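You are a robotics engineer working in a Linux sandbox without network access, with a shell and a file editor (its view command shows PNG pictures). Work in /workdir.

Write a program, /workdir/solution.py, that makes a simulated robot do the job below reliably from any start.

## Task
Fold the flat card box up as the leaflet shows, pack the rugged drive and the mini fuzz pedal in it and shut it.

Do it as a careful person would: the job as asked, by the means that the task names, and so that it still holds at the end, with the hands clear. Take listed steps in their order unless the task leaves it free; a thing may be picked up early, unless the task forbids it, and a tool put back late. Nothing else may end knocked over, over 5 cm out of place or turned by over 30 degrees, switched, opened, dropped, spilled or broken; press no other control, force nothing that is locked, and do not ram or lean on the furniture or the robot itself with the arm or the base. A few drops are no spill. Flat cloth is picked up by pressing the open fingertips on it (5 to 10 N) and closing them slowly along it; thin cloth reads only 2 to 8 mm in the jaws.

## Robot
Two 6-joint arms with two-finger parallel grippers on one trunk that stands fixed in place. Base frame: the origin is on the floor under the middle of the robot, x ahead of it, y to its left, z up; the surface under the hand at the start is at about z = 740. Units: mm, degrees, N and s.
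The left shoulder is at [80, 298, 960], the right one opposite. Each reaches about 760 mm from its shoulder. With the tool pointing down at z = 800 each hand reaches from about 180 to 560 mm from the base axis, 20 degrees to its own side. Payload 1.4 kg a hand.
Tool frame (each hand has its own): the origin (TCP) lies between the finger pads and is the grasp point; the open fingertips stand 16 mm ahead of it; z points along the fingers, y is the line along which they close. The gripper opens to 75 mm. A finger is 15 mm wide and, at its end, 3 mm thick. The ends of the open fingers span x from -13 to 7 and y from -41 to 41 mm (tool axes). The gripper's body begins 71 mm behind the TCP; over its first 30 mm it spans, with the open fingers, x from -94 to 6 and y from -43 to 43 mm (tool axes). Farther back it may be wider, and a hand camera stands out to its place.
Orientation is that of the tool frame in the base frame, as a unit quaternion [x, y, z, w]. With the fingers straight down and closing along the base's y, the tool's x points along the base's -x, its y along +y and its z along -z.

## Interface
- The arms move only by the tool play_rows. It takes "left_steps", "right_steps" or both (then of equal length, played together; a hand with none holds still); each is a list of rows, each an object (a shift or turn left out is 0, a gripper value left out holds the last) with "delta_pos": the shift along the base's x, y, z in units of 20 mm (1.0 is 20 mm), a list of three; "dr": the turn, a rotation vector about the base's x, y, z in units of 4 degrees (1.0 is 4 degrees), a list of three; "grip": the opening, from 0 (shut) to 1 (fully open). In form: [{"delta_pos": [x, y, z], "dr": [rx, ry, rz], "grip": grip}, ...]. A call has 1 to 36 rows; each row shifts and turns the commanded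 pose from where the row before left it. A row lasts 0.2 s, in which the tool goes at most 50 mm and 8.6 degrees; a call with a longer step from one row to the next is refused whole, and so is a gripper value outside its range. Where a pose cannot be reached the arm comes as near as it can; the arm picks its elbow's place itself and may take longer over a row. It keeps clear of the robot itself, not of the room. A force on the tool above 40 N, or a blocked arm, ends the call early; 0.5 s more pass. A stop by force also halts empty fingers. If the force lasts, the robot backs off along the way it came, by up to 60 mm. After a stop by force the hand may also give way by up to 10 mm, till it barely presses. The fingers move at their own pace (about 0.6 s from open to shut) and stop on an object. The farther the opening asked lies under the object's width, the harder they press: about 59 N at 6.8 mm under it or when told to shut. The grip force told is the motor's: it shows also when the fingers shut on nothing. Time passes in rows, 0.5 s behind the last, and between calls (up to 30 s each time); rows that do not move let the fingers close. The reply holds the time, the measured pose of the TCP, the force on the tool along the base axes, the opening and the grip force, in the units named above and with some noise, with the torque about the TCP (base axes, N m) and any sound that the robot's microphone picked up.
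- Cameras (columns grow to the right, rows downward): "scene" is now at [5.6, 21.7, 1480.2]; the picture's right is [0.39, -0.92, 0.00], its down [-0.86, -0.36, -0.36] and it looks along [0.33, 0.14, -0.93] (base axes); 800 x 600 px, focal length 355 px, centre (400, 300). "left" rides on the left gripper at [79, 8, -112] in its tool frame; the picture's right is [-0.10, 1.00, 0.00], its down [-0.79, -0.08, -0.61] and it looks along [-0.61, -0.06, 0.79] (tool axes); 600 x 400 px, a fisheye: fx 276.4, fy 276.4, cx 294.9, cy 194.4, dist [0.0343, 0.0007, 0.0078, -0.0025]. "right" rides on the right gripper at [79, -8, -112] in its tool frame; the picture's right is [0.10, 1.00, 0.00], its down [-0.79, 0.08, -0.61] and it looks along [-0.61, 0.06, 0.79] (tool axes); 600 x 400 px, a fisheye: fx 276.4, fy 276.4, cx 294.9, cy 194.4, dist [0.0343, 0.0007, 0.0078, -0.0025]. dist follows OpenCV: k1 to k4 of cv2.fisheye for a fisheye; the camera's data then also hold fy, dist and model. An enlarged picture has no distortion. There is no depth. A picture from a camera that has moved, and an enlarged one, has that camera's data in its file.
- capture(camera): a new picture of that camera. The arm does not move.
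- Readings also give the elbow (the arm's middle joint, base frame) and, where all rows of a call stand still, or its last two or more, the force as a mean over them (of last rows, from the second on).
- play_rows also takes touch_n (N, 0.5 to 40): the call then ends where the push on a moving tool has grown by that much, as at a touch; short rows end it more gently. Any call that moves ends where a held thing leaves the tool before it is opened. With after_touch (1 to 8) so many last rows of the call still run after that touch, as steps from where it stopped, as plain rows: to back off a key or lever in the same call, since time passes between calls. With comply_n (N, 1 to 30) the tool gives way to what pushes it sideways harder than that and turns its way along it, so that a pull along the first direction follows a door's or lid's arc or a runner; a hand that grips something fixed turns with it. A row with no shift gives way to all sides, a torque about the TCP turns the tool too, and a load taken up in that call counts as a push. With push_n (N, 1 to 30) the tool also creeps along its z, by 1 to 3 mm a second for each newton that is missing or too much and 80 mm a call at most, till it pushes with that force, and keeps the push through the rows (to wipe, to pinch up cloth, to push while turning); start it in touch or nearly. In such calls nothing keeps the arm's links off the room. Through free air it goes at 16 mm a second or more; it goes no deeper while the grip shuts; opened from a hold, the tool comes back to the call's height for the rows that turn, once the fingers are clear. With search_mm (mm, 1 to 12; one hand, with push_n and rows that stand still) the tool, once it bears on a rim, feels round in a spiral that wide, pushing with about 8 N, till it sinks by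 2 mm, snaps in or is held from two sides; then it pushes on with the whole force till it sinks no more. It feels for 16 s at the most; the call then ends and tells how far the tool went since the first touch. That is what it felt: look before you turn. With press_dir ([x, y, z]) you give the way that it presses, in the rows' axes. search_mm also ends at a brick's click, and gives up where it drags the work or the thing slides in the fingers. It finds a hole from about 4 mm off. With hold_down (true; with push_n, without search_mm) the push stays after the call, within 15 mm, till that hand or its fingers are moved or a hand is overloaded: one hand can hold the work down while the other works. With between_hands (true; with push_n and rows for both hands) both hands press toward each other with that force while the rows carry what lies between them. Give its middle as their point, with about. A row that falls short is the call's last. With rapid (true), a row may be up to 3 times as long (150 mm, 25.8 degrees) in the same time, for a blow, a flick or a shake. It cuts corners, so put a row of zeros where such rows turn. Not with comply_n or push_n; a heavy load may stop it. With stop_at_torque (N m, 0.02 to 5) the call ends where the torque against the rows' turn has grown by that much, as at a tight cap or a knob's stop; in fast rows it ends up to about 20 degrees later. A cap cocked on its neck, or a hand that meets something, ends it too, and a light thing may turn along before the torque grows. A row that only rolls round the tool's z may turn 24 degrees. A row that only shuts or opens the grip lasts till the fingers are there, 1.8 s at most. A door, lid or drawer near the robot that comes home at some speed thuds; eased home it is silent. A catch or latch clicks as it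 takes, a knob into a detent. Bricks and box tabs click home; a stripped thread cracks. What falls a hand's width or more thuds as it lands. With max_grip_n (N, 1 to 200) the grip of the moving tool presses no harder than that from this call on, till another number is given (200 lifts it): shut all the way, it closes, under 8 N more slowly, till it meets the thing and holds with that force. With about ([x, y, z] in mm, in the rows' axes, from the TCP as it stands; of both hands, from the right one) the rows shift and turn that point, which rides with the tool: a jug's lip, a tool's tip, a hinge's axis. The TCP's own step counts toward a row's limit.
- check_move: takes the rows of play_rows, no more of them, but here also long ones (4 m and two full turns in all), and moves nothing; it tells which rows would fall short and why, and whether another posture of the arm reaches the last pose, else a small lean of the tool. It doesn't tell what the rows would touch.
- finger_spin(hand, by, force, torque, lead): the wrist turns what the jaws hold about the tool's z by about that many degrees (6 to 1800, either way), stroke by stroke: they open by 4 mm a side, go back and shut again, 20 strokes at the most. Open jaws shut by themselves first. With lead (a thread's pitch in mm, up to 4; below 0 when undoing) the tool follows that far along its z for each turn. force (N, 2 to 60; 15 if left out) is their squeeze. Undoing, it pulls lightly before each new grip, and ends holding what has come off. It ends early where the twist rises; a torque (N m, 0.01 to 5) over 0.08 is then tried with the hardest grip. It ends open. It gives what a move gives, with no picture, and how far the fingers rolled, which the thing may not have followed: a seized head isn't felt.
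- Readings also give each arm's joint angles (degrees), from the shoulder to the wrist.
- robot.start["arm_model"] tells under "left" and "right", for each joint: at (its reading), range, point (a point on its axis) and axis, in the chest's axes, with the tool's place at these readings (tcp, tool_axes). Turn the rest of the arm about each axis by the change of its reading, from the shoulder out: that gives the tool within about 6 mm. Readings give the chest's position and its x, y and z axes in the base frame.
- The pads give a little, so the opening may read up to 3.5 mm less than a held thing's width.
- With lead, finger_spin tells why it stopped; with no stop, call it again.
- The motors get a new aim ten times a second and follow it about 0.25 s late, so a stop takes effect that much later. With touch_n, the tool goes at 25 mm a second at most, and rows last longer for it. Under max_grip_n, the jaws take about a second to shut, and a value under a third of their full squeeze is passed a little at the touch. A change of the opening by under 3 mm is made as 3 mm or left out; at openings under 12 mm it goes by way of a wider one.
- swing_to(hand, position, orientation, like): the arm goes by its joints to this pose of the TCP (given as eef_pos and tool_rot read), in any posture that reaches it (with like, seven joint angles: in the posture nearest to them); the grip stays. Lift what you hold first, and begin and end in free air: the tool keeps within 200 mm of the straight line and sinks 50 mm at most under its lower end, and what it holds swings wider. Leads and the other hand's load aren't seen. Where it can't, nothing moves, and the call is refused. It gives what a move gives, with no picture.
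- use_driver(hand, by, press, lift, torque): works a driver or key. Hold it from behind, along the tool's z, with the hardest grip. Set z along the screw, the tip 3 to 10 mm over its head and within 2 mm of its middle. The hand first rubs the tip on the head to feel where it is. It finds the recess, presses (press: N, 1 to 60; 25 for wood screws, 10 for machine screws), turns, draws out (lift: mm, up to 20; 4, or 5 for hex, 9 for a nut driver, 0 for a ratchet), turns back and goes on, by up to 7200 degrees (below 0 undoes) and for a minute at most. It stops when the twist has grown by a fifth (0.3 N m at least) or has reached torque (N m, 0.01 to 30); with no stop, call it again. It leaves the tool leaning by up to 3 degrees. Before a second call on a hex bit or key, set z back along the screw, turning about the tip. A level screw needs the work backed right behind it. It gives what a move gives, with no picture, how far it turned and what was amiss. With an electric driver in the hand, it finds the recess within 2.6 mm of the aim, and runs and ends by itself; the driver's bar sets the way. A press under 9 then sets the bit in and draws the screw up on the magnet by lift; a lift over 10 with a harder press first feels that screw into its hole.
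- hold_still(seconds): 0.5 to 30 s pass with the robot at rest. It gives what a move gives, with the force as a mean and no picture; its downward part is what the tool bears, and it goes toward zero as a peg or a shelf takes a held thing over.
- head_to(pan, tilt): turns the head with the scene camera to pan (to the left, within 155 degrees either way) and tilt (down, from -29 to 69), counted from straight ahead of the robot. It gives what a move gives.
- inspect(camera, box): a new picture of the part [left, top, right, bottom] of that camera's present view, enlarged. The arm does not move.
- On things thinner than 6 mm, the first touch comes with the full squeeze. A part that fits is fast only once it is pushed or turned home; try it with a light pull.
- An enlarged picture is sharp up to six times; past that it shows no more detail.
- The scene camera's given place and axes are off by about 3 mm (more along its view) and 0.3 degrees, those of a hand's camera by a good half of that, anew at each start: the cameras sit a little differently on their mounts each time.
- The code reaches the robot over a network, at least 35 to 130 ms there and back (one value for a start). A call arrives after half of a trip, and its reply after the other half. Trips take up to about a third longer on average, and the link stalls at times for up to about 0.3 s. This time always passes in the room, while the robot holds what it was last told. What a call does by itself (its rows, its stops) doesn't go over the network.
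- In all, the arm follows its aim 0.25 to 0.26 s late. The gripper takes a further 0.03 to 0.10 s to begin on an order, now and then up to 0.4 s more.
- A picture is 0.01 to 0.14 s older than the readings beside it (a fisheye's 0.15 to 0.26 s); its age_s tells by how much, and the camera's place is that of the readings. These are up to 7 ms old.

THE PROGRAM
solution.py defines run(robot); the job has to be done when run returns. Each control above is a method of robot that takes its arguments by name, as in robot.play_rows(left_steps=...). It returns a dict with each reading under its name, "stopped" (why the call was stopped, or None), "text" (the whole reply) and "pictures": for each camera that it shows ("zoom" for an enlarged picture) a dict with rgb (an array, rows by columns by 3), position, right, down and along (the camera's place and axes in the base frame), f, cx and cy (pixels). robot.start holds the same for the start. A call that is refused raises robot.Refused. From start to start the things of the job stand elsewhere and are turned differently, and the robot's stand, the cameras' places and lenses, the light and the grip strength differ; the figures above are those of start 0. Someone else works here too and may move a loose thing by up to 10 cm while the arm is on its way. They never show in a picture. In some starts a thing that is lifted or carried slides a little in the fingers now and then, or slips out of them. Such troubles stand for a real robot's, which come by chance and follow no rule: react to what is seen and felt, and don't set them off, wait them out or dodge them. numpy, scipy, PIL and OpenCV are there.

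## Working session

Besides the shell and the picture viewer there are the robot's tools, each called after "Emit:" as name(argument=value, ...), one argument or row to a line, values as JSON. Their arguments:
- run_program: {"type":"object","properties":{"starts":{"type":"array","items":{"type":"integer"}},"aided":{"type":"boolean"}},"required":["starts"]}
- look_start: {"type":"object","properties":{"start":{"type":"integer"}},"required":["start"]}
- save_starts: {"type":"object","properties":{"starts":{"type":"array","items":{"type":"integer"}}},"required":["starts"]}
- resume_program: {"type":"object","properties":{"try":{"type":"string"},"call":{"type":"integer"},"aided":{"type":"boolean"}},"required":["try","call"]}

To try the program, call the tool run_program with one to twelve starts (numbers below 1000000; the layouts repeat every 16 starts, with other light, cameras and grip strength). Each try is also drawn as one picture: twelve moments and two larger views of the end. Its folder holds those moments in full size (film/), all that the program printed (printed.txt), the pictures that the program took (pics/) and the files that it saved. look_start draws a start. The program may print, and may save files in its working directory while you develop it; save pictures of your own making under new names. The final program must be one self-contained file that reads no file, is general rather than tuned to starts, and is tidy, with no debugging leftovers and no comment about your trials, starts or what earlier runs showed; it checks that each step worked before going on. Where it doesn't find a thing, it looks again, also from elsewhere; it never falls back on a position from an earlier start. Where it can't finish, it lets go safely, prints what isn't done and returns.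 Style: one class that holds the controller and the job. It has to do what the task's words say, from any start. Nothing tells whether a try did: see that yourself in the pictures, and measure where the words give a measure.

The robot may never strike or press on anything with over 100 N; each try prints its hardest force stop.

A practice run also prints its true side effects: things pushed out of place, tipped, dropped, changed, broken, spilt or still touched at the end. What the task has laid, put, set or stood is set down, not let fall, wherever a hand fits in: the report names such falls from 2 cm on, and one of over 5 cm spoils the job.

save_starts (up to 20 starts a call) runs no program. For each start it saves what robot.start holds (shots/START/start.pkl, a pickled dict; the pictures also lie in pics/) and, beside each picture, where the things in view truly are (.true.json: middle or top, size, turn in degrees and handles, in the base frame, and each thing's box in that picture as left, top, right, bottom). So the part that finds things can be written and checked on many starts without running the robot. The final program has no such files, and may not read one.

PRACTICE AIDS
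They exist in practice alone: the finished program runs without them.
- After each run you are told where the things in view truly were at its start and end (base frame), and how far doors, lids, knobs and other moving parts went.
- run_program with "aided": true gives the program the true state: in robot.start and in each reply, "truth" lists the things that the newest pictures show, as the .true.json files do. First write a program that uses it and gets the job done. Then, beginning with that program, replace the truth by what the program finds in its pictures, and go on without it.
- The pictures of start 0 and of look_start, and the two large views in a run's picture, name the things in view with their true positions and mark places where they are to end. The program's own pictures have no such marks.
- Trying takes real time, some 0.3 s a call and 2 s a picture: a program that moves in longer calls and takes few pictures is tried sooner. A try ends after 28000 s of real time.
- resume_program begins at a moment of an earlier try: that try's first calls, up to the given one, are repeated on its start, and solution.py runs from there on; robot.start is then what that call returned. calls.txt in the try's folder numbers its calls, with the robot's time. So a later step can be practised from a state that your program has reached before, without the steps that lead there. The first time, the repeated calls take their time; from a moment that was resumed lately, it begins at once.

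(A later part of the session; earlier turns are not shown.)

Emit:
run_program(
  starts=[1036,1037,1038,1039,1040,1041,1042,1045,1047,1050,1054,1066],
)

```text
start 1036: the program ran to its end; ended at 1044 s after 537 calls; force stops 0; side effects: none; picture: runs/143_start1036/film.png
truly, at the start (base frame, mm): flat card box middle [441.0, 22.0, 741.0], turned -90.0 degrees; rugged drive middle [571.0, -219.0, 749.0], turned 153.0 degrees; flat card box inside top [443.0, 22.0, 743.0], turned -90.0 degrees; mini fuzz pedal middle [374.0, -228.0, 756.0], turned 29.0 degrees; folded teal t-shirt middle [465.0, 407.0, 771.0], turned -89.0 degrees; folded teal t-shirt middle [473.0, 412.0, 750.0], turned -91.0 degrees; duster middle [486.0, -394.0, 756.0], its own corners [[472.0, -278.0, 742.0], [413.0, -367.0, 741.0], [402.0, -487.0, 741.0], [553.0, -401.0, 741.0]], 29% lying open; flat card box right front ear middle [351.0, -91.0, 741.0], turned to -0.0 degrees (shut 90.0, open 0.0); cleaner bottle cap middle [341.0, -470.0, 748.0], turned 90.0 degrees; flat card box right side middle [441.0, -91.0, 741.0], turned to 0.0 degrees (shut 90.0, open 0.0); dust brush middle [600.0, -305.0, 776.0], turned -90.0 degrees; swab tube middle [600.0, -365.0, 780.0], turned -90.0 degrees; flat card box right back ear middle [529.0, -91.0, 741.0], turned to 0.0 degrees (shut 90.0, open 0.0); flat card box front wall middle [353.0, 22.0, 741.0], turned to -0.0 degrees (shut 90.0, open 0.0); flat card box wall top middle [328.0, 22.0, 741.0], turned to -0.0 degrees (shut 90.0, open 0.0); flat card box inner wall middle [303.0, 22.0, 741.0], turned to -0.0 degrees (shut 90.0, open 0.0)
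truly, at the end (base frame, mm): flat card box middle [386.0, 76.0, 741.0], turned -88.0 degrees; rugged drive middle [392.0, 104.0, 752.0], turned 92.0 degrees; flat card box inside top [388.0, 76.0, 743.0], turned -88.0 degrees; cleaner bottle cap middle [341.0, -470.0, 748.0], turned 90.0 degrees; folded teal t-shirt middle [465.0, 407.0, 771.0], turned -89.0 degrees; folded teal t-shirt middle [473.0, 412.0, 750.0], turned -91.0 degrees; duster middle [486.0, -394.0, 756.0], its own corners [[472.0, -278.0, 742.0], [413.0, -367.0, 741.0], [402.0, -487.0, 741.0], [553.0, -401.0, 741.0]], 29% lying open; flat card box left side middle [382.0, 167.0, 763.0], turned to 90.7 degrees (shut 90.0, open 0.0); flat card box left front ear middle [320.0, 137.0, 763.0], turned to 89.6 degrees (shut 90.0, open 0.0); flat card box left lid wing middle [387.0, 161.0, 768.0], turned to 96.0 degrees (shut 90.0, open 0.0); flat card box wall top middle [323.0, 73.0, 785.0], turned to 88.8 degrees (shut 90.0, open 0.0); flat card box left back ear middle [447.0, 145.0, 763.0], turned to 90.2 degrees (shut 90.0, open 0.0); flat card box lid flap middle [331.0, 73.0, 767.0], turned to 86.4 degrees (shut 90.0, open 0.0); flat card box front wall middle [320.0, 73.0, 763.0], turned to 89.3 degrees (shut 90.0, open 0.0); flat card box lid middle [393.0, 76.0, 784.0], turned to 93.1 degrees (shut 90.0, open 0.0); swab tube middle [600.0, -365.0, 780.0], turned -90.0 degrees
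truly, parts that move: flat card box right front ear turns from 90 (shut) to 0 (open) degrees: -0 at the start, -69.4 to 158.6 on the way, 89.6 at the end; flat card box right side turns from 90 (shut) to 0 (open) degrees: 0 at the start, 0 to 158 on the way, 90.6 at the end; flat card box right back ear turns from 90 (shut) to 0 (open) degrees: 0 at the start, -69.4 to 164.7 on the way, 89.8 at the end; flat card box front wall turns from 90 (shut) to 0 (open) degrees: -0 at the start, -0 to 91.3 on the way, 89.3 at the end; flat card box wall top turns from 90 (shut) to 0 (open) degrees: -0 at the start, -0.4 to 98.9 on the way, 88.8 at the end; flat card box inner wall turns from 90 (shut) to 0 (open) degrees: -0 at the start, -0.8 to 110.6 on the way, 90.2 at the end; flat card box left front ear turns from 90 (shut) to 0 (open) degrees: -0 at the start, -69.9 to 154.6 on the way, 89.6 at the end; flat card box left side turns from 90 (shut) to 0 (open) degrees: 0 at the start, 0 to 158.1 on the way, 90.7 at the end
The box is folded, packed and shut.

start 1037: the program ran to its end; ended at 1011 s after 618 calls; force stops 0; side effects: none; picture: runs/143_start1037/film.png
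truly, at the start (base frame, mm): flat card box middle [332.0, 72.0, 741.0], turned -71.0 degrees; rugged drive middle [481.0, -154.0, 749.0], turned -56.0 degrees; flat card box inside top [333.0, 72.0, 743.0], turned -71.0 degrees; mini fuzz pedal middle [343.0, -172.0, 756.0], turned 107.0 degrees; dust brush middle [500.0, -255.0, 776.0], turned -90.0 degrees; duster middle [386.0, -344.0, 756.0], its own corners [[372.0, -228.0, 742.0], [313.0, -317.0, 741.0], [302.0, -437.0, 741.0], [453.0, -351.0, 741.0]], 29% lying open; swab tube middle [500.0, -315.0, 780.0], turned -90.0 degrees; flat card box left side middle [296.0, 179.0, 741.0], turned to 0.0 degrees (shut 90.0, open 0.0); flat card box front wall middle [248.0, 43.0, 741.0], turned to -0.0 degrees (shut 90.0, open 0.0); flat card box back wall middle [415.0, 100.0, 741.0], turned to -0.0 degrees (shut 90.0, open 0.0); flat card box left front ear middle [210.0, 150.0, 741.0], turned to -0.0 degrees (shut 90.0, open 0.0); flat card box left back ear middle [379.0, 207.0, 741.0], turned to 0.0 degrees (shut 90.0, open 0.0); flat card box wall top middle [225.0, 35.0, 741.0], turned to -0.0 degrees (shut 90.0, open 0.0); flat card box inner wall middle [202.0, 27.0, 741.0], turned to -0.0 degrees (shut 90.0, open 0.0); flat card box right front ear middle [283.0, -64.0, 741.0], turned to 0.0 degrees (shut 90.0, open 0.0); head cleaner bottle middle [495.0, -435.0, 780.0], turned -90.0 degrees
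truly, at the end (base frame, mm): flat card box middle [397.0, 67.0, 741.0], turned -90.0 degrees; rugged drive middle [481.0, -154.0, 749.0], turned -56.0 degrees; flat card box inside top [399.0, 67.0, 743.0], turned -90.0 degrees; mini fuzz pedal middle [343.0, -172.0, 756.0], turned 107.0 degrees; cleaner bottle cap middle [241.0, -420.0, 748.0], turned 90.0 degrees; folded teal t-shirt middle [365.0, 457.0, 771.0], turned -89.0 degrees; duster middle [386.0, -344.0, 756.0], its own corners [[372.0, -228.0, 742.0], [313.0, -317.0, 741.0], [302.0, -437.0, 741.0], [453.0, -351.0, 741.0]], 29% lying open; folded teal t-shirt middle [373.0, 462.0, 750.0], turned -91.0 degrees; head cleaner bottle middle [495.0, -435.0, 780.0], turned -90.0 degrees; swab tube middle [500.0, -315.0, 780.0], turned -90.0 degrees; flat card box left front ear middle [331.0, 132.0, 765.0], turned to 85.0 degrees (shut 90.0, open 0.0); flat card box left side middle [397.0, 159.0, 763.0], turned to 86.3 degrees (shut 90.0, open 0.0); dust brush middle [500.0, -255.0, 776.0], turned -90.0 degrees; caddy middle [364.0, -600.0, 766.0], turned -90.0 degrees; flat card box inner wall middle [299.0, 66.0, 802.0], turned to 33.7 degrees (shut 90.0, open 0.0); splicing tape roll middle [550.0, -370.0, 746.0], turned -90.0 degrees
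truly, parts that move: flat card box left side turns from 90 (shut) to 0 (open) degrees: 0 at the start, -0.1 to 154.7 on the way, 86.3 at the end; flat card box front wall turns from 90 (shut) to 0 (open) degrees: -0 at the start, -0.6 to 90.6 on the way, 51.1 at the end; flat card box back wall turns from 90 (shut) to 0 (open) degrees: -0 at the start, -1 to 0.2 on the way, 0 at the end; flat card box left front ear turns from 90 (shut) to 0 (open) degrees: -0 at the start, -59.5 to 147.4 on the way, 85 at the end; flat card box left back ear turns from 90 (shut) to 0 (open) degrees: 0 at the start, -59.4 to 164.4 on the way, 94.8 at the end; flat card box wall top turns from 90 (shut) to 0 (open) degrees: -0 at the start, -0 to 15.5 on the way, 4.7 at the end; flat card box inner wall turns from 90 (shut) to 0 (open) degrees: -0 at the start, -0 to 63.6 on the way, 33.7 at the end; flat card box right front ear turns from 90 (shut) to 0 (open) degrees: 0 at the start, -68.9 to 154.4 on the way, 89.4 at the end
folding the front wall up: the top does not bend
folding the front wall up: the top does not bend
folding the front wall up: the top does not bend
folding the front wall up: the top does not bend
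folding the front wall up: the top does not bend
Stopped, as folding the front wall up did not work. Not done: the front wall; the back wall; the wings and the flap; packing; shutting the lid.

start 1038: the program ran to its end; ended at 1153 s after 583 calls; force stops 0; side effects: none; picture: runs/143_start1038/film.png
truly, at the start (base frame, mm): flat card box middle [351.0, 148.0, 741.0], turned -104.0 degrees; rugged drive middle [499.0, -144.0, 749.0], turned -76.0 degrees; flat card box inside top [352.0, 147.0, 743.0], turned -104.0 degrees; mini fuzz pedal middle [295.0, -167.0, 756.0], turned -84.0 degrees; cleaner bottle cap middle [241.0, -420.0, 748.0], turned 90.0 degrees; flat card box front wall middle [265.0, 169.0, 741.0], turned to -0.0 degrees (shut 90.0, open 0.0); flat card box wall top middle [241.0, 175.0, 741.0], turned to -0.0 degrees (shut 90.0, open 0.0); flat card box inner wall middle [217.0, 180.0, 741.0], turned to 0.0 degrees (shut 90.0, open 0.0); flat card box left front ear middle [290.0, 279.0, 741.0], turned to -0.0 degrees (shut 90.0, open 0.0); duster middle [386.0, -344.0, 756.0], its own corners [[372.0, -228.0, 742.0], [313.0, -317.0, 741.0], [302.0, -437.0, 741.0], [454.0, -350.0, 741.0]], 29% lying open; flat card box right front ear middle [236.0, 59.0, 741.0], turned to -0.0 degrees (shut 90.0, open 0.0); flat card box left side middle [378.0, 258.0, 741.0], turned to 0.0 degrees (shut 90.0, open 0.0); flat card box right side middle [324.0, 38.0, 741.0], turned to 0.0 degrees (shut 90.0, open 0.0); flat card box back wall middle [437.0, 127.0, 741.0], turned to -0.0 degrees (shut 90.0, open 0.0); head cleaner bottle middle [495.0, -435.0, 780.0], turned -90.0 degrees; caddy middle [364.0, -600.0, 766.0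], turned -90.0 degrees
truly, at the end (base frame, mm): flat card box middle [382.0, 80.0, 741.0], turned -85.0 degrees; rugged drive middle [384.0, 110.0, 752.0], turned -86.0 degrees; flat card box inside top [384.0, 80.0, 743.0], turned -85.0 degrees; cleaner bottle cap middle [241.0, -420.0, 748.0], turned 90.0 degrees; folded teal t-shirt middle [364.0, 457.0, 771.0], turned -89.0 degrees; duster middle [386.0, -344.0, 756.0], its own corners [[372.0, -228.0, 742.0], [313.0, -317.0, 741.0], [302.0, -437.0, 741.0], [454.0, -350.0, 741.0]], 29% lying open; folded teal t-shirt middle [373.0, 462.0, 750.0], turned -91.0 degrees; flat card box left side middle [374.0, 171.0, 763.0], turned to 89.8 degrees (shut 90.0, open 0.0); flat card box left lid wing middle [379.0, 165.0, 771.0], turned to 98.5 degrees (shut 90.0, open 0.0); head cleaner bottle middle [495.0, -435.0, 780.0], turned -90.0 degrees; swab tube middle [500.0, -315.0, 780.0], turned -90.0 degrees; flat card box left front ear middle [313.0, 139.0, 763.0], turned to 89.5 degrees (shut 90.0, open 0.0); dust brush middle [500.0, -255.0, 776.0], turned -90.0 degrees; caddy middle [364.0, -600.0, 766.0], turned -90.0 degrees; flat card box left back ear middle [440.0, 152.0, 763.0], turned to 89.5 degrees (shut 90.0, open 0.0); flat card box wall top middle [319.0, 75.0, 785.0], turned to 89.3 degrees (shut 90.0, open 0.0)
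truly, parts that move: flat card box front wall turns from 90 (shut) to 0 (open) degrees: -0 at the start, -0.3 to 90.8 on the way, 89.3 at the end; flat card box wall top turns from 90 (shut) to 0 (open) degrees: -0 at the start, -0 to 98.5 on the way, 89.3 at the end; flat card box inner wall turns from 90 (shut) to 0 (open) degrees: 0 at the start, 0 to 110.7 on the way, 89.7 at the end; flat card box left front ear turns from 90 (shut) to 0 (open) degrees: -0 at the start, -69.2 to 156.6 on the way, 89.5 at the end; flat card box right front ear turns from 90 (shut) to 0 (open) degrees: -0 at the start, -70.9 to 154.7 on the way, 89.6 at the end; flat card box left side turns from 90 (shut) to 0 (open) degrees: 0 at the start, 0 to 157.9 on the way, 89.8 at the end; flat card box right side turns from 90 (shut) to 0 (open) degrees: 0 at the start, -0.1 to 158.4 on the way, 90.6 at the end; flat card box back wall turns from 90 (shut) to 0 (open) degrees: -0 at the start, -0.1 to 90.8 on the way, 87 at the end
The box is folded, packed and shut.

start 1039: the program ran to its end; ended at 1122 s after 605 calls; force stops 0; side effects: none; picture: runs/143_start1039/film.png
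truly, at the start (base frame, mm): flat card box middle [380.0, 167.0, 741.0], turned -73.0 degrees; rugged drive middle [558.0, -46.0, 749.0], turned -125.0 degrees; flat card box inside top [382.0, 167.0, 743.0], turned -73.0 degrees; mini fuzz pedal middle [368.0, -75.0, 756.0], turned -23.0 degrees; flat card box left side middle [348.0, 275.0, 741.0], turned to 0.0 degrees (shut 90.0, open 0.0); flat card box left front ear middle [262.0, 249.0, 741.0], turned to -0.0 degrees (shut 90.0, open 0.0); flat card box front wall middle [296.0, 142.0, 741.0], turned to -0.0 degrees (shut 90.0, open 0.0); flat card box wall top middle [272.0, 135.0, 741.0], turned to -0.0 degrees (shut 90.0, open 0.0); flat card box inner wall middle [248.0, 128.0, 741.0], turned to -0.0 degrees (shut 90.0, open 0.0); flat card box left back ear middle [432.0, 300.0, 741.0], turned to 0.0 degrees (shut 90.0, open 0.0); cleaner bottle cap middle [291.0, -320.0, 748.0], turned 90.0 degrees; flat card box back wall middle [465.0, 192.0, 741.0], turned to -0.0 degrees (shut 90.0, open 0.0); flat card box right side middle [413.0, 58.0, 741.0], turned to 0.0 degrees (shut 90.0, open 0.0); flat card box right front ear middle [326.0, 33.0, 741.0], turned to 0.0 degrees (shut 90.0, open 0.0); flat card box left lid wing middle [518.0, 315.0, 741.0], turned to 0.0 degrees (shut 90.0, open 0.0); caddy middle [414.0, -500.0, 766.0], turned -90.0 degrees
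truly, at the end (base frame, mm): flat card box middle [382.0, 82.0, 741.0], turned -85.0 degrees; rugged drive middle [383.0, 113.0, 752.0], turned -85.0 degrees; flat card box inside top [384.0, 82.0, 743.0], turned -85.0 degrees; cleaner bottle cap middle [291.0, -320.0, 748.0], turned 90.0 degrees; duster middle [436.0, -244.0, 756.0], its own corners [[422.0, -128.0, 742.0], [363.0, -217.0, 741.0], [352.0, -337.0, 741.0], [503.0, -251.0, 741.0]], 29% lying open; folded teal t-shirt middle [415.0, 557.0, 771.0], turned -89.0 degrees; flat card box left side middle [374.0, 173.0, 763.0], turned to 90.7 degrees (shut 90.0, open 0.0); flat card box left lid wing middle [379.0, 167.0, 767.0], turned to 99.3 degrees (shut 90.0, open 0.0); caddy middle [414.0, -500.0, 766.0], turned -90.0 degrees; folded teal t-shirt middle [423.0, 562.0, 750.0], turned -91.0 degrees; head cleaner bottle middle [545.0, -335.0, 780.0], turned -90.0 degrees; flat card box left back ear middle [439.0, 154.0, 763.0], turned to 89.7 degrees (shut 90.0, open 0.0); flat card box wall top middle [319.0, 76.0, 784.0], turned to 92.5 degrees (shut 90.0, open 0.0); flat card box front wall middle [315.0, 76.0, 763.0], turned to 89.3 degrees (shut 90.0, open 0.0); flat card box inner wall middle [322.0, 77.0, 763.0], turned to 86.6 degrees (shut 90.0, open 0.0); flat card box lid flap middle [327.0, 77.0, 764.0], turned to 85.2 degrees (shut 90.0, open 0.0)
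truly, parts that move: flat card box left side turns from 90 (shut) to 0 (open) degrees: 0 at the start, 0 to 158.8 on the way, 90.7 at the end; flat card box left front ear turns from 90 (shut) to 0 (open) degrees: -0 at the start, -72.1 to 156.3 on the way, 89.6 at the end; flat card box front wall turns from 90 (shut) to 0 (open) degrees: -0 at the start, -0.1 to 90.9 on the way, 89.3 at the end; flat card box wall top turns from 90 (shut) to 0 (open) degrees: -0 at the start, -0 to 99.1 on the way, 92.5 at the end; flat card box inner wall turns from 90 (shut) to 0 (open) degrees: -0 at the start, -0 to 110.2 on the way, 86.6 at the end; flat card box left back ear turns from 90 (shut) to 0 (open) degrees: 0 at the start, -72.1 to 163.4 on the way, 89.7 at the end; flat card box back wall turns from 90 (shut) to 0 (open) degrees: -0 at the start, -0.2 to 90.8 on the way, 87.2 at the end; flat card box right side turns from 90 (shut) to 0 (open) degrees: 0 at the start, -0.1 to 159.2 on the way, 91.6 at the end
The box is folded, packed and shut.

start 1040: the program ran to its end; ended at 1186 s after 644 calls; force stops 2, the hardest at 40 N; side effects: none; picture: runs/143_start1040/film.png
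truly, at the start (base frame, mm): flat card box middle [375.0, 165.0, 741.0], turned -29.0 degrees; rugged drive middle [485.0, -73.0, 749.0], turned -58.0 degrees; flat card box inside top [376.0, 167.0, 743.0], turned -29.0 degrees; mini fuzz pedal middle [333.0, -60.0, 756.0], turned -179.0 degrees; cleaner bottle cap middle [241.0, -320.0, 748.0], turned 90.0 degrees; caddy middle [364.0, -500.0, 766.0], turned -90.0 degrees; flat card box left side middle [276.0, 220.0, 741.0], turned to 0.0 degrees (shut 90.0, open 0.0); flat card box left front ear middle [232.0, 140.0, 741.0], turned to -0.0 degrees (shut 90.0, open 0.0); flat card box front wall middle [333.0, 88.0, 741.0], turned to -0.0 degrees (shut 90.0, open 0.0); flat card box wall top middle [321.0, 66.0, 741.0], turned to -0.0 degrees (shut 90.0, open 0.0); flat card box inner wall middle [309.0, 45.0, 741.0], turned to -0.0 degrees (shut 90.0, open 0.0); flat card box left back ear middle [318.0, 296.0, 741.0], turned to 0.0 degrees (shut 90.0, open 0.0); duster middle [386.0, -244.0, 756.0], its own corners [[372.0, -128.0, 742.0], [313.0, -217.0, 741.0], [302.0, -337.0, 741.0], [454.0, -250.0, 741.0]], 29% lying open; flat card box back wall middle [417.0, 243.0, 741.0], turned to -0.0 degrees (shut 90.0, open 0.0); head cleaner bottle middle [495.0, -335.0, 780.0], turned -90.0 degrees; flat card box right side middle [474.0, 111.0, 741.0], turned to 0.0 degrees (shut 90.0, open 0.0)
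truly, at the end (base frame, mm): flat card box middle [384.0, 82.0, 741.0], turned -86.0 degrees; flat card box inside top [385.0, 82.0, 743.0], turned -86.0 degrees; mini fuzz pedal middle [390.0, 44.0, 759.0], turned -87.0 degrees; cleaner bottle cap middle [241.0, -320.0, 748.0], turned 90.0 degrees; duster middle [386.0, -244.0, 756.0], its own corners [[372.0, -128.0, 742.0], [313.0, -217.0, 741.0], [302.0, -337.0, 741.0], [454.0, -250.0, 741.0]], 29% lying open; folded teal t-shirt middle [364.0, 557.0, 771.0], turned -89.0 degrees; caddy middle [364.0, -500.0, 766.0], turned -90.0 degrees; folded teal t-shirt middle [373.0, 562.0, 750.0], turned -91.0 degrees; head cleaner bottle middle [495.0, -335.0, 780.0], turned -90.0 degrees; flat card box left side middle [378.0, 173.0, 763.0], turned to 89.8 degrees (shut 90.0, open 0.0); flat card box left lid wing middle [383.0, 167.0, 768.0], turned to 95.8 degrees (shut 90.0, open 0.0); swab tube middle [500.0, -215.0, 780.0], turned -90.0 degrees; flat card box wall top middle [320.0, 78.0, 785.0], turned to 84.5 degrees (shut 90.0, open 0.0); flat card box lid flap middle [328.0, 78.0, 767.0], turned to 86.3 degrees (shut 90.0, open 0.0); flat card box front wall middle [317.0, 77.0, 763.0], turned to 89.3 degrees (shut 90.0, open 0.0); flat card box inner wall middle [324.0, 78.0, 764.0], turned to 94.5 degrees (shut 90.0, open 0.0)
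truly, parts that move: flat card box left side turns from 90 (shut) to 0 (open) degrees: 0 at the start, -0.1 to 157.8 on the way, 89.8 at the end; flat card box left front ear turns from 90 (shut) to 0 (open) degrees: -0 at the start, -68.9 to 150.9 on the way, 89.6 at the end; flat card box front wall turns from 90 (shut) to 0 (open) degrees: -0 at the start, -0.2 to 90.7 on the way, 89.3 at the end; flat card box wall top turns from 90 (shut) to 0 (open) degrees: -0 at the start, -0 to 97.9 on the way, 84.5 at the end; flat card box inner wall turns from 90 (shut) to 0 (open) degrees: -0 at the start, -0 to 121.2 on the way, 94.5 at the end; flat card box left back ear turns from 90 (shut) to 0 (open) degrees: 0 at the start, -68.9 to 162.3 on the way, 89.7 at the end; flat card box back wall turns from 90 (shut) to 0 (open) degrees: -0 at the start, -1.9 to 90.8 on the way, 87.1 at the end; flat card box right side turns from 90 (shut) to 0 (open) degrees: 0 at the start, -0.1 to 158.9 on the way, 90.4 at the end
The box is folded, packed and shut.

start 1041: the program ran to its end; ended at 1184 s after 652 calls; force stops 0; side effects: none; picture: runs/143_start1041/film.png
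truly, at the start (base frame, mm): flat card box middle [404.0, 133.0, 741.0], turned -67.0 degrees; rugged drive middle [525.0, -71.0, 749.0], turned -58.0 degrees; flat card box inside top [406.0, 134.0, 743.0], turned -67.0 degrees; mini fuzz pedal middle [345.0, -71.0, 756.0], turned -123.0 degrees; caddy middle [414.0, -500.0, 766.0], turned -90.0 degrees; flat card box left side middle [359.0, 237.0, 741.0], turned to 0.0 degrees (shut 90.0, open 0.0); flat card box left front ear middle [276.0, 201.0, 741.0], turned to -0.0 degrees (shut 90.0, open 0.0); cleaner bottle cap middle [291.0, -320.0, 748.0], turned 90.0 degrees; flat card box left back ear middle [440.0, 272.0, 741.0], turned to 0.0 degrees (shut 90.0, open 0.0); flat card box front wall middle [323.0, 98.0, 741.0], turned to -0.0 degrees (shut 90.0, open 0.0); flat card box wall top middle [300.0, 89.0, 741.0], turned to -0.0 degrees (shut 90.0, open 0.0); cracked roller middle [375.0, -700.0, 747.0], turned -90.0 degrees; flat card box inner wall middle [278.0, 79.0, 741.0], turned to -0.0 degrees (shut 90.0, open 0.0); head cleaner bottle middle [545.0, -335.0, 780.0], turned -90.0 degrees; flat card box back wall middle [485.0, 168.0, 741.0], turned to -0.0 degrees (shut 90.0, open 0.0); duster middle [436.0, -244.0, 756.0], its own corners [[422.0, -128.0, 742.0], [363.0, -217.0, 741.0], [352.0, -337.0, 741.0], [504.0, -250.0, 741.0]], 29% lying open
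truly, at the end (base frame, mm): flat card box middle [375.0, 83.0, 741.0], turned -84.0 degrees; rugged drive middle [380.0, 115.0, 752.0], turned -84.0 degrees; flat card box inside top [376.0, 83.0, 743.0], turned -84.0 degrees; cleaner bottle cap middle [291.0, -320.0, 748.0], turned 90.0 degrees; flat card box left side middle [365.0, 174.0, 763.0], turned to 89.6 degrees (shut 90.0, open 0.0); folded teal t-shirt middle [414.0, 557.0, 771.0], turned -89.0 degrees; duster middle [436.0, -244.0, 755.0], its own corners [[422.0, -128.0, 742.0], [363.0, -217.0, 741.0], [352.0, -337.0, 741.0], [504.0, -250.0, 741.0]], 29% lying open; flat card box left lid wing middle [370.0, 168.0, 766.0], turned to 98.1 degrees (shut 90.0, open 0.0); flat card box left front ear middle [305.0, 140.0, 763.0], turned to 89.5 degrees (shut 90.0, open 0.0); caddy middle [414.0, -500.0, 766.0], turned -90.0 degrees; folded teal t-shirt middle [423.0, 562.0, 750.0], turned -91.0 degrees; flat card box left back ear middle [430.0, 157.0, 763.0], turned to 89.3 degrees (shut 90.0, open 0.0); head cleaner bottle middle [545.0, -335.0, 780.0], turned -90.0 degrees; flat card box wall top middle [311.0, 76.0, 785.0], turned to 87.6 degrees (shut 90.0, open 0.0); flat card box front wall middle [308.0, 76.0, 763.0], turned to 89.3 degrees (shut 90.0, open 0.0); flat card box inner wall middle [315.0, 76.0, 764.0], turned to 91.5 degrees (shut 90.0, open 0.0)
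truly, parts that move: flat card box left side turns from 90 (shut) to 0 (open) degrees: 0 at the start, 0 to 152.4 on the way, 89.6 at the end; flat card box left front ear turns from 90 (shut) to 0 (open) degrees: -0 at the start, -50.4 to 156.6 on the way, 89.5 at the end; flat card box left back ear turns from 90 (shut) to 0 (open) degrees: 0 at the start, -50.4 to 166.9 on the way, 89.3 at the end; flat card box front wall turns from 90 (shut) to 0 (open) degrees: -0 at the start, -0.2 to 90.6 on the way, 89.3 at the end; flat card box wall top turns from 90 (shut) to 0 (open) degrees: -0 at the start, -0 to 98.8 on the way, 87.6 at the end; flat card box inner wall turns from 90 (shut) to 0 (open) degrees: -0 at the start, -0 to 111 on the way, 91.5 at the end; flat card box back wall turns from 90 (shut) to 0 (open) degrees: -0 at the start, -0.2 to 90.8 on the way, 87.2 at the end; flat card box left lid wing turns from 90 (shut) to 0 (open) degrees: 0 at the start, -2 to 172 on the way, 98.1 at the end
The box is folded, packed and shut.

start 1042: the program ran to its end; ended at 1252 s after 709 calls; force stops 0; side effects: none; picture: runs/143_start1042/film.png
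truly, at the start (base frame, mm): flat card box middle [430.0, 100.0, 741.0], turned -83.0 degrees; rugged drive middle [468.0, -135.0, 749.0], turned 177.0 degrees; flat card box inside top [432.0, 100.0, 743.0], turned -83.0 degrees; mini fuzz pedal middle [333.0, -101.0, 756.0], turned -61.0 degrees; folded teal t-shirt middle [414.0, 507.0, 771.0], turned -89.0 degrees; folded teal t-shirt middle [423.0, 512.0, 750.0], turned -91.0 degrees; cleaner bottle cap middle [291.0, -370.0, 748.0], turned 90.0 degrees; caddy middle [414.0, -550.0, 766.0], turned -90.0 degrees; duster middle [436.0, -294.0, 756.0], its own corners [[422.0, -178.0, 742.0], [363.0, -267.0, 741.0], [352.0, -387.0, 741.0], [504.0, -300.0, 741.0]], 29% lying open; head cleaner bottle middle [545.0, -385.0, 780.0], turned -90.0 degrees; flat card box left front ear middle [327.0, 201.0, 741.0], turned to -0.0 degrees (shut 90.0, open 0.0); flat card box left side middle [417.0, 212.0, 741.0], turned to 0.0 degrees (shut 90.0, open 0.0); cracked roller middle [375.0, -750.0, 747.0], turned -90.0 degrees; swab tube middle [550.0, -265.0, 780.0], turned -90.0 degrees; teal t-shirt middle [699.0, 520.0, 775.0], its own corners (two of the hem, then the upper outer ends) [[618.0, 525.0, 742.0], [694.0, 543.0, 741.0], [715.0, 422.0, 741.0], [638.0, 593.0, 743.0]], the middle of its top edge [790.0, 468.0, 742.0], 17% lying open; flat card box left back ear middle [504.0, 222.0, 741.0], turned to 0.0 degrees (shut 90.0, open 0.0)
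truly, at the end (base frame, mm): flat card box middle [393.0, 81.0, 741.0], turned -87.0 degrees; rugged drive middle [394.0, 111.0, 752.0], turned 93.0 degrees; flat card box inside top [394.0, 81.0, 743.0], turned -87.0 degrees; cleaner bottle cap middle [291.0, -370.0, 748.0], turned 90.0 degrees; folded teal t-shirt middle [414.0, 507.0, 771.0], turned -89.0 degrees; duster middle [436.0, -294.0, 756.0], its own corners [[422.0, -178.0, 742.0], [363.0, -267.0, 741.0], [352.0, -387.0, 741.0], [504.0, -300.0, 741.0]], 29% lying open; folded teal t-shirt middle [423.0, 512.0, 750.0], turned -91.0 degrees; flat card box left side middle [387.0, 172.0, 763.0], turned to 90.1 degrees (shut 90.0, open 0.0); flat card box left front ear middle [326.0, 141.0, 763.0], turned to 89.5 degrees (shut 90.0, open 0.0); flat card box left lid wing middle [392.0, 166.0, 768.0], turned to 96.8 degrees (shut 90.0, open 0.0); caddy middle [414.0, -550.0, 766.0], turned -90.0 degrees; head cleaner bottle middle [545.0, -385.0, 780.0], turned -90.0 degrees; flat card box wall top middle [329.0, 77.0, 785.0], turned to 89.6 degrees (shut 90.0, open 0.0); swab tube middle [550.0, -265.0, 780.0], turned -90.0 degrees; flat card box left back ear middle [452.0, 151.0, 763.0], turned to 89.6 degrees (shut 90.0, open 0.0); flat card box lid flap middle [337.0, 78.0, 767.0], turned to 86.5 degrees (shut 90.0, open 0.0)
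truly, parts that move: flat card box left front ear turns from 90 (shut) to 0 (open) degrees: -0 at the start, -71.8 to 156.1 on the way, 89.5 at the end; flat card box left side turns from 90 (shut) to 0 (open) degrees: 0 at the start, 0 to 158.7 on the way, 90.1 at the end; flat card box left back ear turns from 90 (shut) to 0 (open) degrees: 0 at the start, -71.8 to 162.6 on the way, 89.6 at the end; flat card box inner wall turns from 90 (shut) to 0 (open) degrees: -0 at the start, -0.5 to 109.4 on the way, 89.4 at the end; flat card box wall top turns from 90 (shut) to 0 (open) degrees: -0 at the start, -0 to 98.8 on the way, 89.6 at the end; flat card box front wall turns from 90 (shut) to 0 (open) degrees: -0 at the start, -0.8 to 90.9 on the way, 89.3 at the end; flat card box back wall turns from 90 (shut) to 0 (open) degrees: -0 at the start, -0.6 to 90.8 on the way, 87.1 at the end; flat card box right side turns from 90 (shut) to 0 (open) degrees: 0 at the start, 0 to 159.3 on the way, 91.5 at the end
The box is folded, packed and shut.

start 1045: the program ran to its end; ended at 1209 s after 639 calls; force stops 0; side effects: none; picture: runs/143_start1045/film.png
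truly, at the start (base frame, mm): flat card box middle [464.0, 283.0, 741.0], turned -90.0 degrees; rugged drive middle [615.0, 0.0, 749.0], turned 123.0 degrees; flat card box inside top [466.0, 283.0, 743.0], turned -90.0 degrees; mini fuzz pedal middle [457.0, 43.0, 756.0], turned 91.0 degrees; cleaner bottle cap middle [341.0, -270.0, 748.0], turned 90.0 degrees; flat card box inner wall middle [326.0, 282.0, 741.0], turned to 0.0 degrees (shut 90.0, open 0.0); flat card box wall top middle [351.0, 282.0, 741.0], turned to -0.0 degrees (shut 90.0, open 0.0); flat card box front wall middle [376.0, 282.0, 741.0], turned to -0.0 degrees (shut 90.0, open 0.0); flat card box right front ear middle [374.0, 169.0, 741.0], turned to -0.0 degrees (shut 90.0, open 0.0); flat card box left front ear middle [373.0, 395.0, 741.0], turned to -0.0 degrees (shut 90.0, open 0.0); caddy middle [464.0, -450.0, 766.0], turned -90.0 degrees; flat card box right side middle [464.0, 169.0, 741.0], turned to 0.0 degrees (shut 90.0, open 0.0); flat card box left side middle [464.0, 396.0, 741.0], turned to 0.0 degrees (shut 90.0, open 0.0); duster middle [486.0, -194.0, 756.0], its own corners [[472.0, -78.0, 742.0], [413.0, -167.0, 741.0], [402.0, -287.0, 741.0], [554.0, -200.0, 741.0]], 29% lying open; flat card box back wall middle [552.0, 283.0, 741.0], turned to -0.0 degrees (shut 90.0, open 0.0); flat card box right back ear middle [552.0, 170.0, 741.0], turned to 0.0 degrees (shut 90.0, open 0.0)
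truly, at the end (base frame, mm): flat card box middle [369.0, 97.0, 741.0], turned -87.0 degrees; rugged drive middle [371.0, 128.0, 752.0], turned 92.0 degrees; flat card box inside top [370.0, 97.0, 743.0], turned -87.0 degrees; cleaner bottle cap middle [341.0, -270.0, 748.0], turned 90.0 degrees; flat card box left side middle [364.0, 188.0, 763.0], turned to 91.3 degrees (shut 90.0, open 0.0); flat card box left lid wing middle [369.0, 182.0, 767.0], turned to 96.5 degrees (shut 90.0, open 0.0); flat card box wall top middle [305.0, 94.0, 785.0], turned to 88.6 degrees (shut 90.0, open 0.0); caddy middle [464.0, -450.0, 766.0], turned -90.0 degrees; flat card box front wall middle [302.0, 94.0, 763.0], turned to 89.3 degrees (shut 90.0, open 0.0); flat card box lid flap middle [313.0, 94.0, 764.0], turned to 85.5 degrees (shut 90.0, open 0.0); flat card box lid middle [376.0, 97.0, 783.0], turned to 94.1 degrees (shut 90.0, open 0.0); duster middle [486.0, -194.0, 756.0], its own corners [[472.0, -78.0, 742.0], [413.0, -167.0, 741.0], [402.0, -287.0, 741.0], [554.0, -200.0, 741.0]], 29% lying open; folded teal t-shirt middle [464.0, 607.0, 771.0], turned -89.0 degrees; folded teal t-shirt middle [473.0, 612.0, 750.0], turned -91.0 degrees; cracked roller middle [425.0, -650.0, 747.0], turned -90.0 degrees; flat card box back wall middle [436.0, 100.0, 763.0], turned to 87.2 degrees (shut 90.0, open 0.0)
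truly, parts that move: flat card box inner wall turns from 90 (shut) to 0 (open) degrees: 0 at the start, -1 to 111.9 on the way, 90.4 at the end; flat card box wall top turns from 90 (shut) to 0 (open) degrees: -0 at the start, -0.8 to 99.2 on the way, 88.6 at the end; flat card box front wall turns from 90 (shut) to 0 (open) degrees: -0 at the start, -0 to 91.4 on the way, 89.3 at the end; flat card box right front ear turns from 90 (shut) to 0 (open) degrees: -0 at the start, -72.2 to 162.3 on the way, 89.6 at the end; flat card box left front ear turns from 90 (shut) to 0 (open) degrees: -0 at the start, -71.1 to 154 on the way, 89.6 at the end; flat card box right side turns from 90 (shut) to 0 (open) degrees: 0 at the start, -0.1 to 158.8 on the way, 91.5 at the end; flat card box left side turns from 90 (shut) to 0 (open) degrees: 0 at the start, 0 to 158.5 on the way, 91.3 at the end; flat card box back wall turns from 90 (shut) to 0 (open) degrees: -0 at the start, -0 to 90.8 on the way, 87.2 at the end
The box is folded, packed and shut.

start 1047: the program ran to its end; ended at 1268 s after 667 calls; force stops 0; side effects: none; picture: runs/143_start1047/film.png
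truly, at the start (base frame, mm): flat card box middle [468.0, 97.0, 741.0], turned -71.0 degrees; rugged drive middle [626.0, -119.0, 749.0], turned -119.0 degrees; flat card box inside top [470.0, 98.0, 743.0], turned -71.0 degrees; mini fuzz pedal middle [380.0, -175.0, 756.0], turned 94.0 degrees; flat card box right front ear middle [420.0, -39.0, 741.0], turned to -0.0 degrees (shut 90.0, open 0.0); flat card box left front ear middle [345.0, 174.0, 741.0], turned to -0.0 degrees (shut 90.0, open 0.0); flat card box inner wall middle [338.0, 52.0, 741.0], turned to 0.0 degrees (shut 90.0, open 0.0); flat card box wall top middle [361.0, 60.0, 741.0], turned to -0.0 degrees (shut 90.0, open 0.0); flat card box front wall middle [385.0, 68.0, 741.0], turned to -0.0 degrees (shut 90.0, open 0.0); flat card box left side middle [431.0, 204.0, 741.0], turned to 0.0 degrees (shut 90.0, open 0.0); flat card box right side middle [505.0, -10.0, 741.0], turned to 0.0 degrees (shut 90.0, open 0.0); duster middle [486.0, -344.0, 756.0], its own corners [[472.0, -228.0, 742.0], [413.0, -317.0, 741.0], [402.0, -437.0, 741.0], [554.0, -350.0, 741.0]], 29% lying open; flat card box left back ear middle [513.0, 233.0, 741.0], turned to 0.0 degrees (shut 90.0, open 0.0); dust brush middle [600.0, -255.0, 776.0], turned -90.0 degrees; cleaner bottle cap middle [341.0, -420.0, 748.0], turned 90.0 degrees; flat card box back wall middle [551.0, 126.0, 741.0], turned to -0.0 degrees (shut 90.0, open 0.0)
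truly, at the end (base frame, mm): flat card box middle [380.0, 76.0, 741.0], turned -85.0 degrees; rugged drive middle [384.0, 105.0, 752.0], turned -86.0 degrees; flat card box inside top [382.0, 77.0, 743.0], turned -85.0 degrees; cleaner bottle cap middle [341.0, -420.0, 748.0], turned 90.0 degrees; folded teal t-shirt middle [464.0, 457.0, 771.0], turned -89.0 degrees; flat card box left side middle [372.0, 168.0, 763.0], turned to 89.8 degrees (shut 90.0, open 0.0); flat card box left lid wing middle [377.0, 163.0, 770.0], turned to 90.9 degrees (shut 90.0, open 0.0); flat card box left front ear middle [311.0, 135.0, 763.0], turned to 89.5 degrees (shut 90.0, open 0.0); duster middle [486.0, -344.0, 756.0], its own corners [[472.0, -228.0, 742.0], [413.0, -317.0, 741.0], [402.0, -437.0, 741.0], [554.0, -350.0, 741.0]], 29% lying open; folded teal t-shirt middle [473.0, 462.0, 750.0], turned -91.0 degrees; flat card box wall top middle [317.0, 71.0, 784.0], turned to 93.1 degrees (shut 90.0, open 0.0); flat card box left back ear middle [437.0, 149.0, 763.0], turned to 90.0 degrees (shut 90.0, open 0.0); flat card box lid flap middle [325.0, 72.0, 770.0], turned to 87.6 degrees (shut 90.0, open 0.0); flat card box front wall middle [314.0, 71.0, 763.0], turned to 89.3 degrees (shut 90.0, open 0.0); flat card box inner wall middle [321.0, 71.0, 763.0], turned to 85.9 degrees (shut 90.0, open 0.0); flat card box lid middle [387.0, 77.0, 786.0], turned to 91.6 degrees (shut 90.0, open 0.0)
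truly, parts that move: flat card box right front ear turns from 90 (shut) to 0 (open) degrees: -0 at the start, -71.2 to 152.9 on the way, 89.6 at the end; flat card box left front ear turns from 90 (shut) to 0 (open) degrees: -0 at the start, -47.9 to 159 on the way, 89.5 at the end; flat card box inner wall turns from 90 (shut) to 0 (open) degrees: 0 at the start, -1.9 to 110.2 on the way, 85.9 at the end; flat card box wall top turns from 90 (shut) to 0 (open) degrees: -0 at the start, -1.2 to 98.8 on the way, 93.1 at the end; flat card box front wall turns from 90 (shut) to 0 (open) degrees: -0 at the start, -0 to 91.2 on the way, 89.3 at the end; flat card box left side turns from 90 (shut) to 0 (open) degrees: 0 at the start, 0 to 151.5 on the way, 89.8 at the end; flat card box right side turns from 90 (shut) to 0 (open) degrees: 0 at the start, 0 to 158.5 on the way, 90.4 at the end; flat card box left back ear turns from 90 (shut) to 0 (open) degrees: 0 at the start, -47.9 to 162.6 on the way, 90 at the end
The box is folded, packed and shut.

start 1050: the program ran to its end; ended at 1074 s after 579 calls; force stops 2, the hardest at 40 N; side effects: none; picture: runs/143_start1050/film.png
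truly, at the start (base frame, mm): flat card box middle [507.0, 239.0, 741.0], turned -146.0 degrees; rugged drive middle [594.0, -88.0, 749.0], turned -5.0 degrees; flat card box inside top [508.0, 238.0, 743.0], turned -146.0 degrees; mini fuzz pedal middle [470.0, -59.0, 756.0], turned -80.0 degrees; cleaner bottle cap middle [391.0, -320.0, 748.0], turned 90.0 degrees; flat card box right front ear middle [363.0, 251.0, 741.0], turned to -0.0 degrees (shut 90.0, open 0.0); flat card box right side middle [413.0, 176.0, 741.0], turned to 0.0 degrees (shut 90.0, open 0.0); flat card box wall top middle [444.0, 333.0, 741.0], turned to 0.0 degrees (shut 90.0, open 0.0); flat card box front wall middle [458.0, 312.0, 741.0], turned to -0.0 degrees (shut 90.0, open 0.0); flat card box inner wall middle [430.0, 353.0, 741.0], turned to 0.0 degrees (shut 90.0, open 0.0); flat card box right back ear middle [463.0, 103.0, 741.0], turned to 0.0 degrees (shut 90.0, open 0.0); caddy middle [514.0, -500.0, 766.0], turned -90.0 degrees; duster middle [536.0, -244.0, 756.0], its own corners [[522.0, -128.0, 742.0], [463.0, -217.0, 741.0], [452.0, -337.0, 741.0], [604.0, -250.0, 741.0]], 29% lying open; flat card box back wall middle [557.0, 166.0, 741.0], turned to 0.0 degrees (shut 90.0, open 0.0); flat card box left front ear middle [550.0, 377.0, 741.0], turned to -0.0 degrees (shut 90.0, open 0.0); flat card box right lid wing middle [519.0, 37.0, 741.0], turned to 0.0 degrees (shut 90.0, open 0.0)
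truly, at the end (base frame, mm): flat card box middle [322.0, 88.0, 741.0], turned -99.0 degrees; rugged drive middle [645.0, 410.0, 749.0], turned 100.0 degrees; flat card box inside top [323.0, 88.0, 743.0], turned -99.0 degrees; mini fuzz pedal middle [389.0, -212.0, 756.0], turned -76.0 degrees; cleaner bottle cap middle [391.0, -320.0, 748.0], turned 90.0 degrees; flat card box left front ear middle [269.0, 161.0, 762.0], turned to 89.6 degrees (shut 90.0, open 0.0); flat card box left side middle [336.0, 178.0, 763.0], turned to 91.5 degrees (shut 90.0, open 0.0); flat card box wall top middle [259.0, 98.0, 785.0], turned to 83.4 degrees (shut 90.0, open 0.0); flat card box left back ear middle [396.0, 144.0, 762.0], turned to 87.3 degrees (shut 90.0, open 0.0); flat card box front wall middle [256.0, 98.0, 763.0], turned to 89.4 degrees (shut 90.0, open 0.0); flat card box inner wall middle [263.0, 97.0, 764.0], turned to 95.6 degrees (shut 90.0, open 0.0); flat card box left lid wing middle [491.0, 146.0, 799.0], turned to 101.3 degrees (shut 90.0, open 0.0); folded teal t-shirt middle [514.0, 557.0, 771.0], turned -89.0 degrees; duster middle [536.0, -244.0, 755.0], its own corners [[521.0, -128.0, 742.0], [463.0, -217.0, 741.0], [452.0, -337.0, 741.0], [604.0, -250.0, 741.0]], 29% lying open; folded teal t-shirt middle [523.0, 562.0, 750.0], turned -91.0 degrees; caddy middle [514.0, -500.0, 766.0], turned -90.0 degrees
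truly, parts that move: flat card box right front ear turns from 90 (shut) to 0 (open) degrees: -0 at the start, -68.4 to 161.3 on the way, 89.6 at the end; flat card box right side turns from 90 (shut) to 0 (open) degrees: 0 at the start, -0.1 to 157.7 on the way, 90.1 at the end; flat card box wall top turns from 90 (shut) to 0 (open) degrees: 0 at the start, 0 to 98.9 on the way, 83.4 at the end; flat card box front wall turns from 90 (shut) to 0 (open) degrees: -0 at the start, -7.3 to 91.4 on the way, 89.4 at the end; flat card box inner wall turns from 90 (shut) to 0 (open) degrees: 0 at the start, 0 to 111.1 on the way, 95.6 at the end; flat card box right back ear turns from 90 (shut) to 0 (open) degrees: 0 at the start, -68.3 to 164.5 on the way, 94.6 at the end; flat card box back wall turns from 90 (shut) to 0 (open) degrees: 0 at the start, -0.1 to 90.8 on the way, 24.3 at the end; flat card box left front ear turns from 90 (shut) to 0 (open) degrees: -0 at the start, -70.8 to 152.6 on the way, 89.6 at the end
creasing the flap: no grip on the front wall
creasing the flap: no grip on the front wall
creasing the flap: no grip on the front wall
Stopped, as creasing the flap did not work. Not done: the wings and the flap; packing; shutting the lid.

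start 1054: the program ran to its end; ended at 1146 s after 586 calls; force stops 0; side effects: none; picture: runs/143_start1054/film.png
truly, at the start (base frame, mm): flat card box middle [351.0, 148.0, 741.0], turned -104.0 degrees; rugged drive middle [499.0, -144.0, 749.0], turned -76.0 degrees; flat card box inside top [353.0, 147.0, 743.0], turned -104.0 degrees; mini fuzz pedal middle [295.0, -167.0, 756.0], turned -84.0 degrees; flat card box left side middle [378.0, 257.0, 741.0], turned to 0.0 degrees (shut 90.0, open 0.0); flat card box front wall middle [265.0, 169.0, 741.0], turned to -0.0 degrees (shut 90.0, open 0.0); cleaner bottle cap middle [241.0, -420.0, 748.0], turned 90.0 degrees; flat card box back wall middle [437.0, 126.0, 741.0], turned to -0.0 degrees (shut 90.0, open 0.0); flat card box wall top middle [241.0, 174.0, 741.0], turned to -0.0 degrees (shut 90.0, open 0.0); flat card box left front ear middle [290.0, 279.0, 741.0], turned to -0.0 degrees (shut 90.0, open 0.0); flat card box left back ear middle [463.0, 236.0, 741.0], turned to 0.0 degrees (shut 90.0, open 0.0); flat card box inner wall middle [217.0, 180.0, 741.0], turned to 0.0 degrees (shut 90.0, open 0.0); flat card box right side middle [324.0, 38.0, 741.0], turned to 0.0 degrees (shut 90.0, open 0.0); flat card box right front ear middle [236.0, 59.0, 741.0], turned to -0.0 degrees (shut 90.0, open 0.0); duster middle [386.0, -344.0, 756.0], its own corners [[372.0, -228.0, 742.0], [313.0, -317.0, 741.0], [302.0, -437.0, 741.0], [453.0, -351.0, 741.0]], 29% lying open; flat card box right back ear middle [409.0, 17.0, 741.0], turned to 0.0 degrees (shut 90.0, open 0.0)
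truly, at the end (base frame, mm): flat card box middle [380.0, 77.0, 741.0], turned -83.0 degrees; rugged drive middle [385.0, 109.0, 752.0], turned -84.0 degrees; flat card box inside top [382.0, 77.0, 743.0], turned -83.0 degrees; cleaner bottle cap middle [241.0, -420.0, 748.0], turned 90.0 degrees; folded teal t-shirt middle [365.0, 457.0, 771.0], turned -89.0 degrees; duster middle [386.0, -344.0, 756.0], its own corners [[372.0, -228.0, 742.0], [313.0, -317.0, 741.0], [302.0, -437.0, 741.0], [453.0, -351.0, 741.0]], 29% lying open; folded teal t-shirt middle [373.0, 462.0, 750.0], turned -91.0 degrees; head cleaner bottle middle [495.0, -435.0, 780.0], turned -90.0 degrees; flat card box left side middle [369.0, 168.0, 763.0], turned to 90.5 degrees (shut 90.0, open 0.0); swab tube middle [500.0, -315.0, 780.0], turned -90.0 degrees; flat card box left lid wing middle [374.0, 161.0, 768.0], turned to 100.0 degrees (shut 90.0, open 0.0); flat card box left front ear middle [309.0, 133.0, 763.0], turned to 89.6 degrees (shut 90.0, open 0.0); dust brush middle [500.0, -255.0, 776.0], turned -90.0 degrees; caddy middle [364.0, -600.0, 766.0], turned -90.0 degrees; flat card box left back ear middle [435.0, 151.0, 763.0], turned to 89.5 degrees (shut 90.0, open 0.0); flat card box wall top middle [317.0, 69.0, 785.0], turned to 89.2 degrees (shut 90.0, open 0.0)
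truly, parts that move: flat card box left side turns from 90 (shut) to 0 (open) degrees: 0 at the start, 0 to 158.3 on the way, 90.5 at the end; flat card box front wall turns from 90 (shut) to 0 (open) degrees: -0 at the start, -0.3 to 90.9 on the way, 89.3 at the end; flat card box back wall turns from 90 (shut) to 0 (open) degrees: -0 at the start, -0.4 to 90.8 on the way, 87.2 at the end; flat card box wall top turns from 90 (shut) to 0 (open) degrees: -0 at the start, -0 to 98.6 on the way, 89.2 at the end; flat card box left front ear turns from 90 (shut) to 0 (open) degrees: -0 at the start, -70.6 to 155.7 on the way, 89.6 at the end; flat card box left back ear turns from 90 (shut) to 0 (open) degrees: 0 at the start, -70.6 to 162.7 on the way, 89.5 at the end; flat card box inner wall turns from 90 (shut) to 0 (open) degrees: 0 at the start, -0.4 to 111.1 on the way, 89.9 at the end; flat card box right side turns from 90 (shut) to 0 (open) degrees: 0 at the start, -0.1 to 158.5 on the way, 90.2 at the end
The box is folded, packed and shut.

start 1066: the program ran to its end; ended at 1210 s after 660 calls; force stops 1, the hardest at 40 N; side effects: none; picture: runs/143_start1066/film.png
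truly, at the start (base frame, mm): flat card box middle [507.0, 239.0, 741.0], turned -146.0 degrees; rugged drive middle [594.0, -88.0, 749.0], turned -5.0 degrees; flat card box inside top [508.0, 238.0, 743.0], turned -146.0 degrees; mini fuzz pedal middle [470.0, -59.0, 756.0], turned -80.0 degrees; cleaner bottle cap middle [391.0, -320.0, 748.0], turned 90.0 degrees; folded teal t-shirt middle [514.0, 557.0, 771.0], turned -89.0 degrees; folded teal t-shirt middle [523.0, 562.0, 750.0], turned -91.0 degrees; flat card box inner wall middle [430.0, 353.0, 741.0], turned to 0.0 degrees (shut 90.0, open 0.0); flat card box wall top middle [444.0, 333.0, 741.0], turned to 0.0 degrees (shut 90.0, open 0.0); caddy middle [514.0, -500.0, 766.0], turned -90.0 degrees; flat card box front wall middle [458.0, 312.0, 741.0], turned to -0.0 degrees (shut 90.0, open 0.0); duster middle [536.0, -244.0, 756.0], its own corners [[522.0, -128.0, 742.0], [463.0, -217.0, 741.0], [452.0, -337.0, 741.0], [604.0, -250.0, 741.0]], 29% lying open; flat card box right front ear middle [363.0, 251.0, 741.0], turned to -0.0 degrees (shut 90.0, open 0.0); flat card box left front ear middle [550.0, 377.0, 741.0], turned to -0.0 degrees (shut 90.0, open 0.0); cracked roller middle [475.0, -700.0, 747.0], turned -90.0 degrees; head cleaner bottle middle [645.0, -335.0, 780.0], turned -90.0 degrees
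truly, at the end (base frame, mm): flat card box middle [395.0, 80.0, 741.0], turned -84.0 degrees; rugged drive middle [396.0, 110.0, 752.0], turned 96.0 degrees; flat card box inside top [397.0, 80.0, 743.0], turned -84.0 degrees; cleaner bottle cap middle [391.0, -320.0, 748.0], turned 90.0 degrees; flat card box left side middle [385.0, 171.0, 763.0], turned to 89.8 degrees (shut 90.0, open 0.0); flat card box left lid wing middle [390.0, 165.0, 769.0], turned to 99.0 degrees (shut 90.0, open 0.0); flat card box wall top middle [332.0, 73.0, 784.0], turned to 93.8 degrees (shut 90.0, open 0.0); flat card box lid flap middle [340.0, 74.0, 769.0], turned to 87.0 degrees (shut 90.0, open 0.0); flat card box front wall middle [328.0, 73.0, 763.0], turned to 89.3 degrees (shut 90.0, open 0.0); folded teal t-shirt middle [514.0, 557.0, 771.0], turned -89.0 degrees; flat card box inner wall middle [336.0, 74.0, 763.0], turned to 85.2 degrees (shut 90.0, open 0.0); flat card box lid middle [402.0, 81.0, 785.0], turned to 92.3 degrees (shut 90.0, open 0.0); duster middle [536.0, -244.0, 755.0], its own corners [[521.0, -128.0, 742.0], [463.0, -217.0, 741.0], [452.0, -337.0, 741.0], [604.0, -250.0, 741.0]], 29% lying open; folded teal t-shirt middle [523.0, 562.0, 750.0], turned -91.0 degrees; caddy middle [514.0, -500.0, 766.0], turned -90.0 degrees; flat card box back wall middle [462.0, 88.0, 763.0], turned to 87.1 degrees (shut 90.0, open 0.0)
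truly, parts that move: flat card box inner wall turns from 90 (shut) to 0 (open) degrees: 0 at the start, 0 to 110.8 on the way, 85.2 at the end; flat card box wall top turns from 90 (shut) to 0 (open) degrees: 0 at the start, 0 to 98.8 on the way, 93.8 at the end; flat card box front wall turns from 90 (shut) to 0 (open) degrees: -0 at the start, -7.4 to 91.4 on the way, 89.3 at the end; flat card box right front ear turns from 90 (shut) to 0 (open) degrees: -0 at the start, -71.8 to 158.2 on the way, 89.6 at the end; flat card box left front ear turns from 90 (shut) to 0 (open) degrees: -0 at the start, -68.7 to 154.1 on the way, 89.5 at the end; flat card box right side turns from 90 (shut) to 0 (open) degrees: 0 at the start, -0.1 to 158.7 on the way, 91.2 at the end; flat card box right back ear turns from 90 (shut) to 0 (open) degrees: 0 at the start, -71.8 to 166 on the way, 90 at the end; flat card box back wall turns from 90 (shut) to 0 (open) degrees: 0 at the start, 0 to 90.8 on the way, 87.1 at the end
creasing the flap: no grip on the front wall
The box is folded, packed and shut.
```

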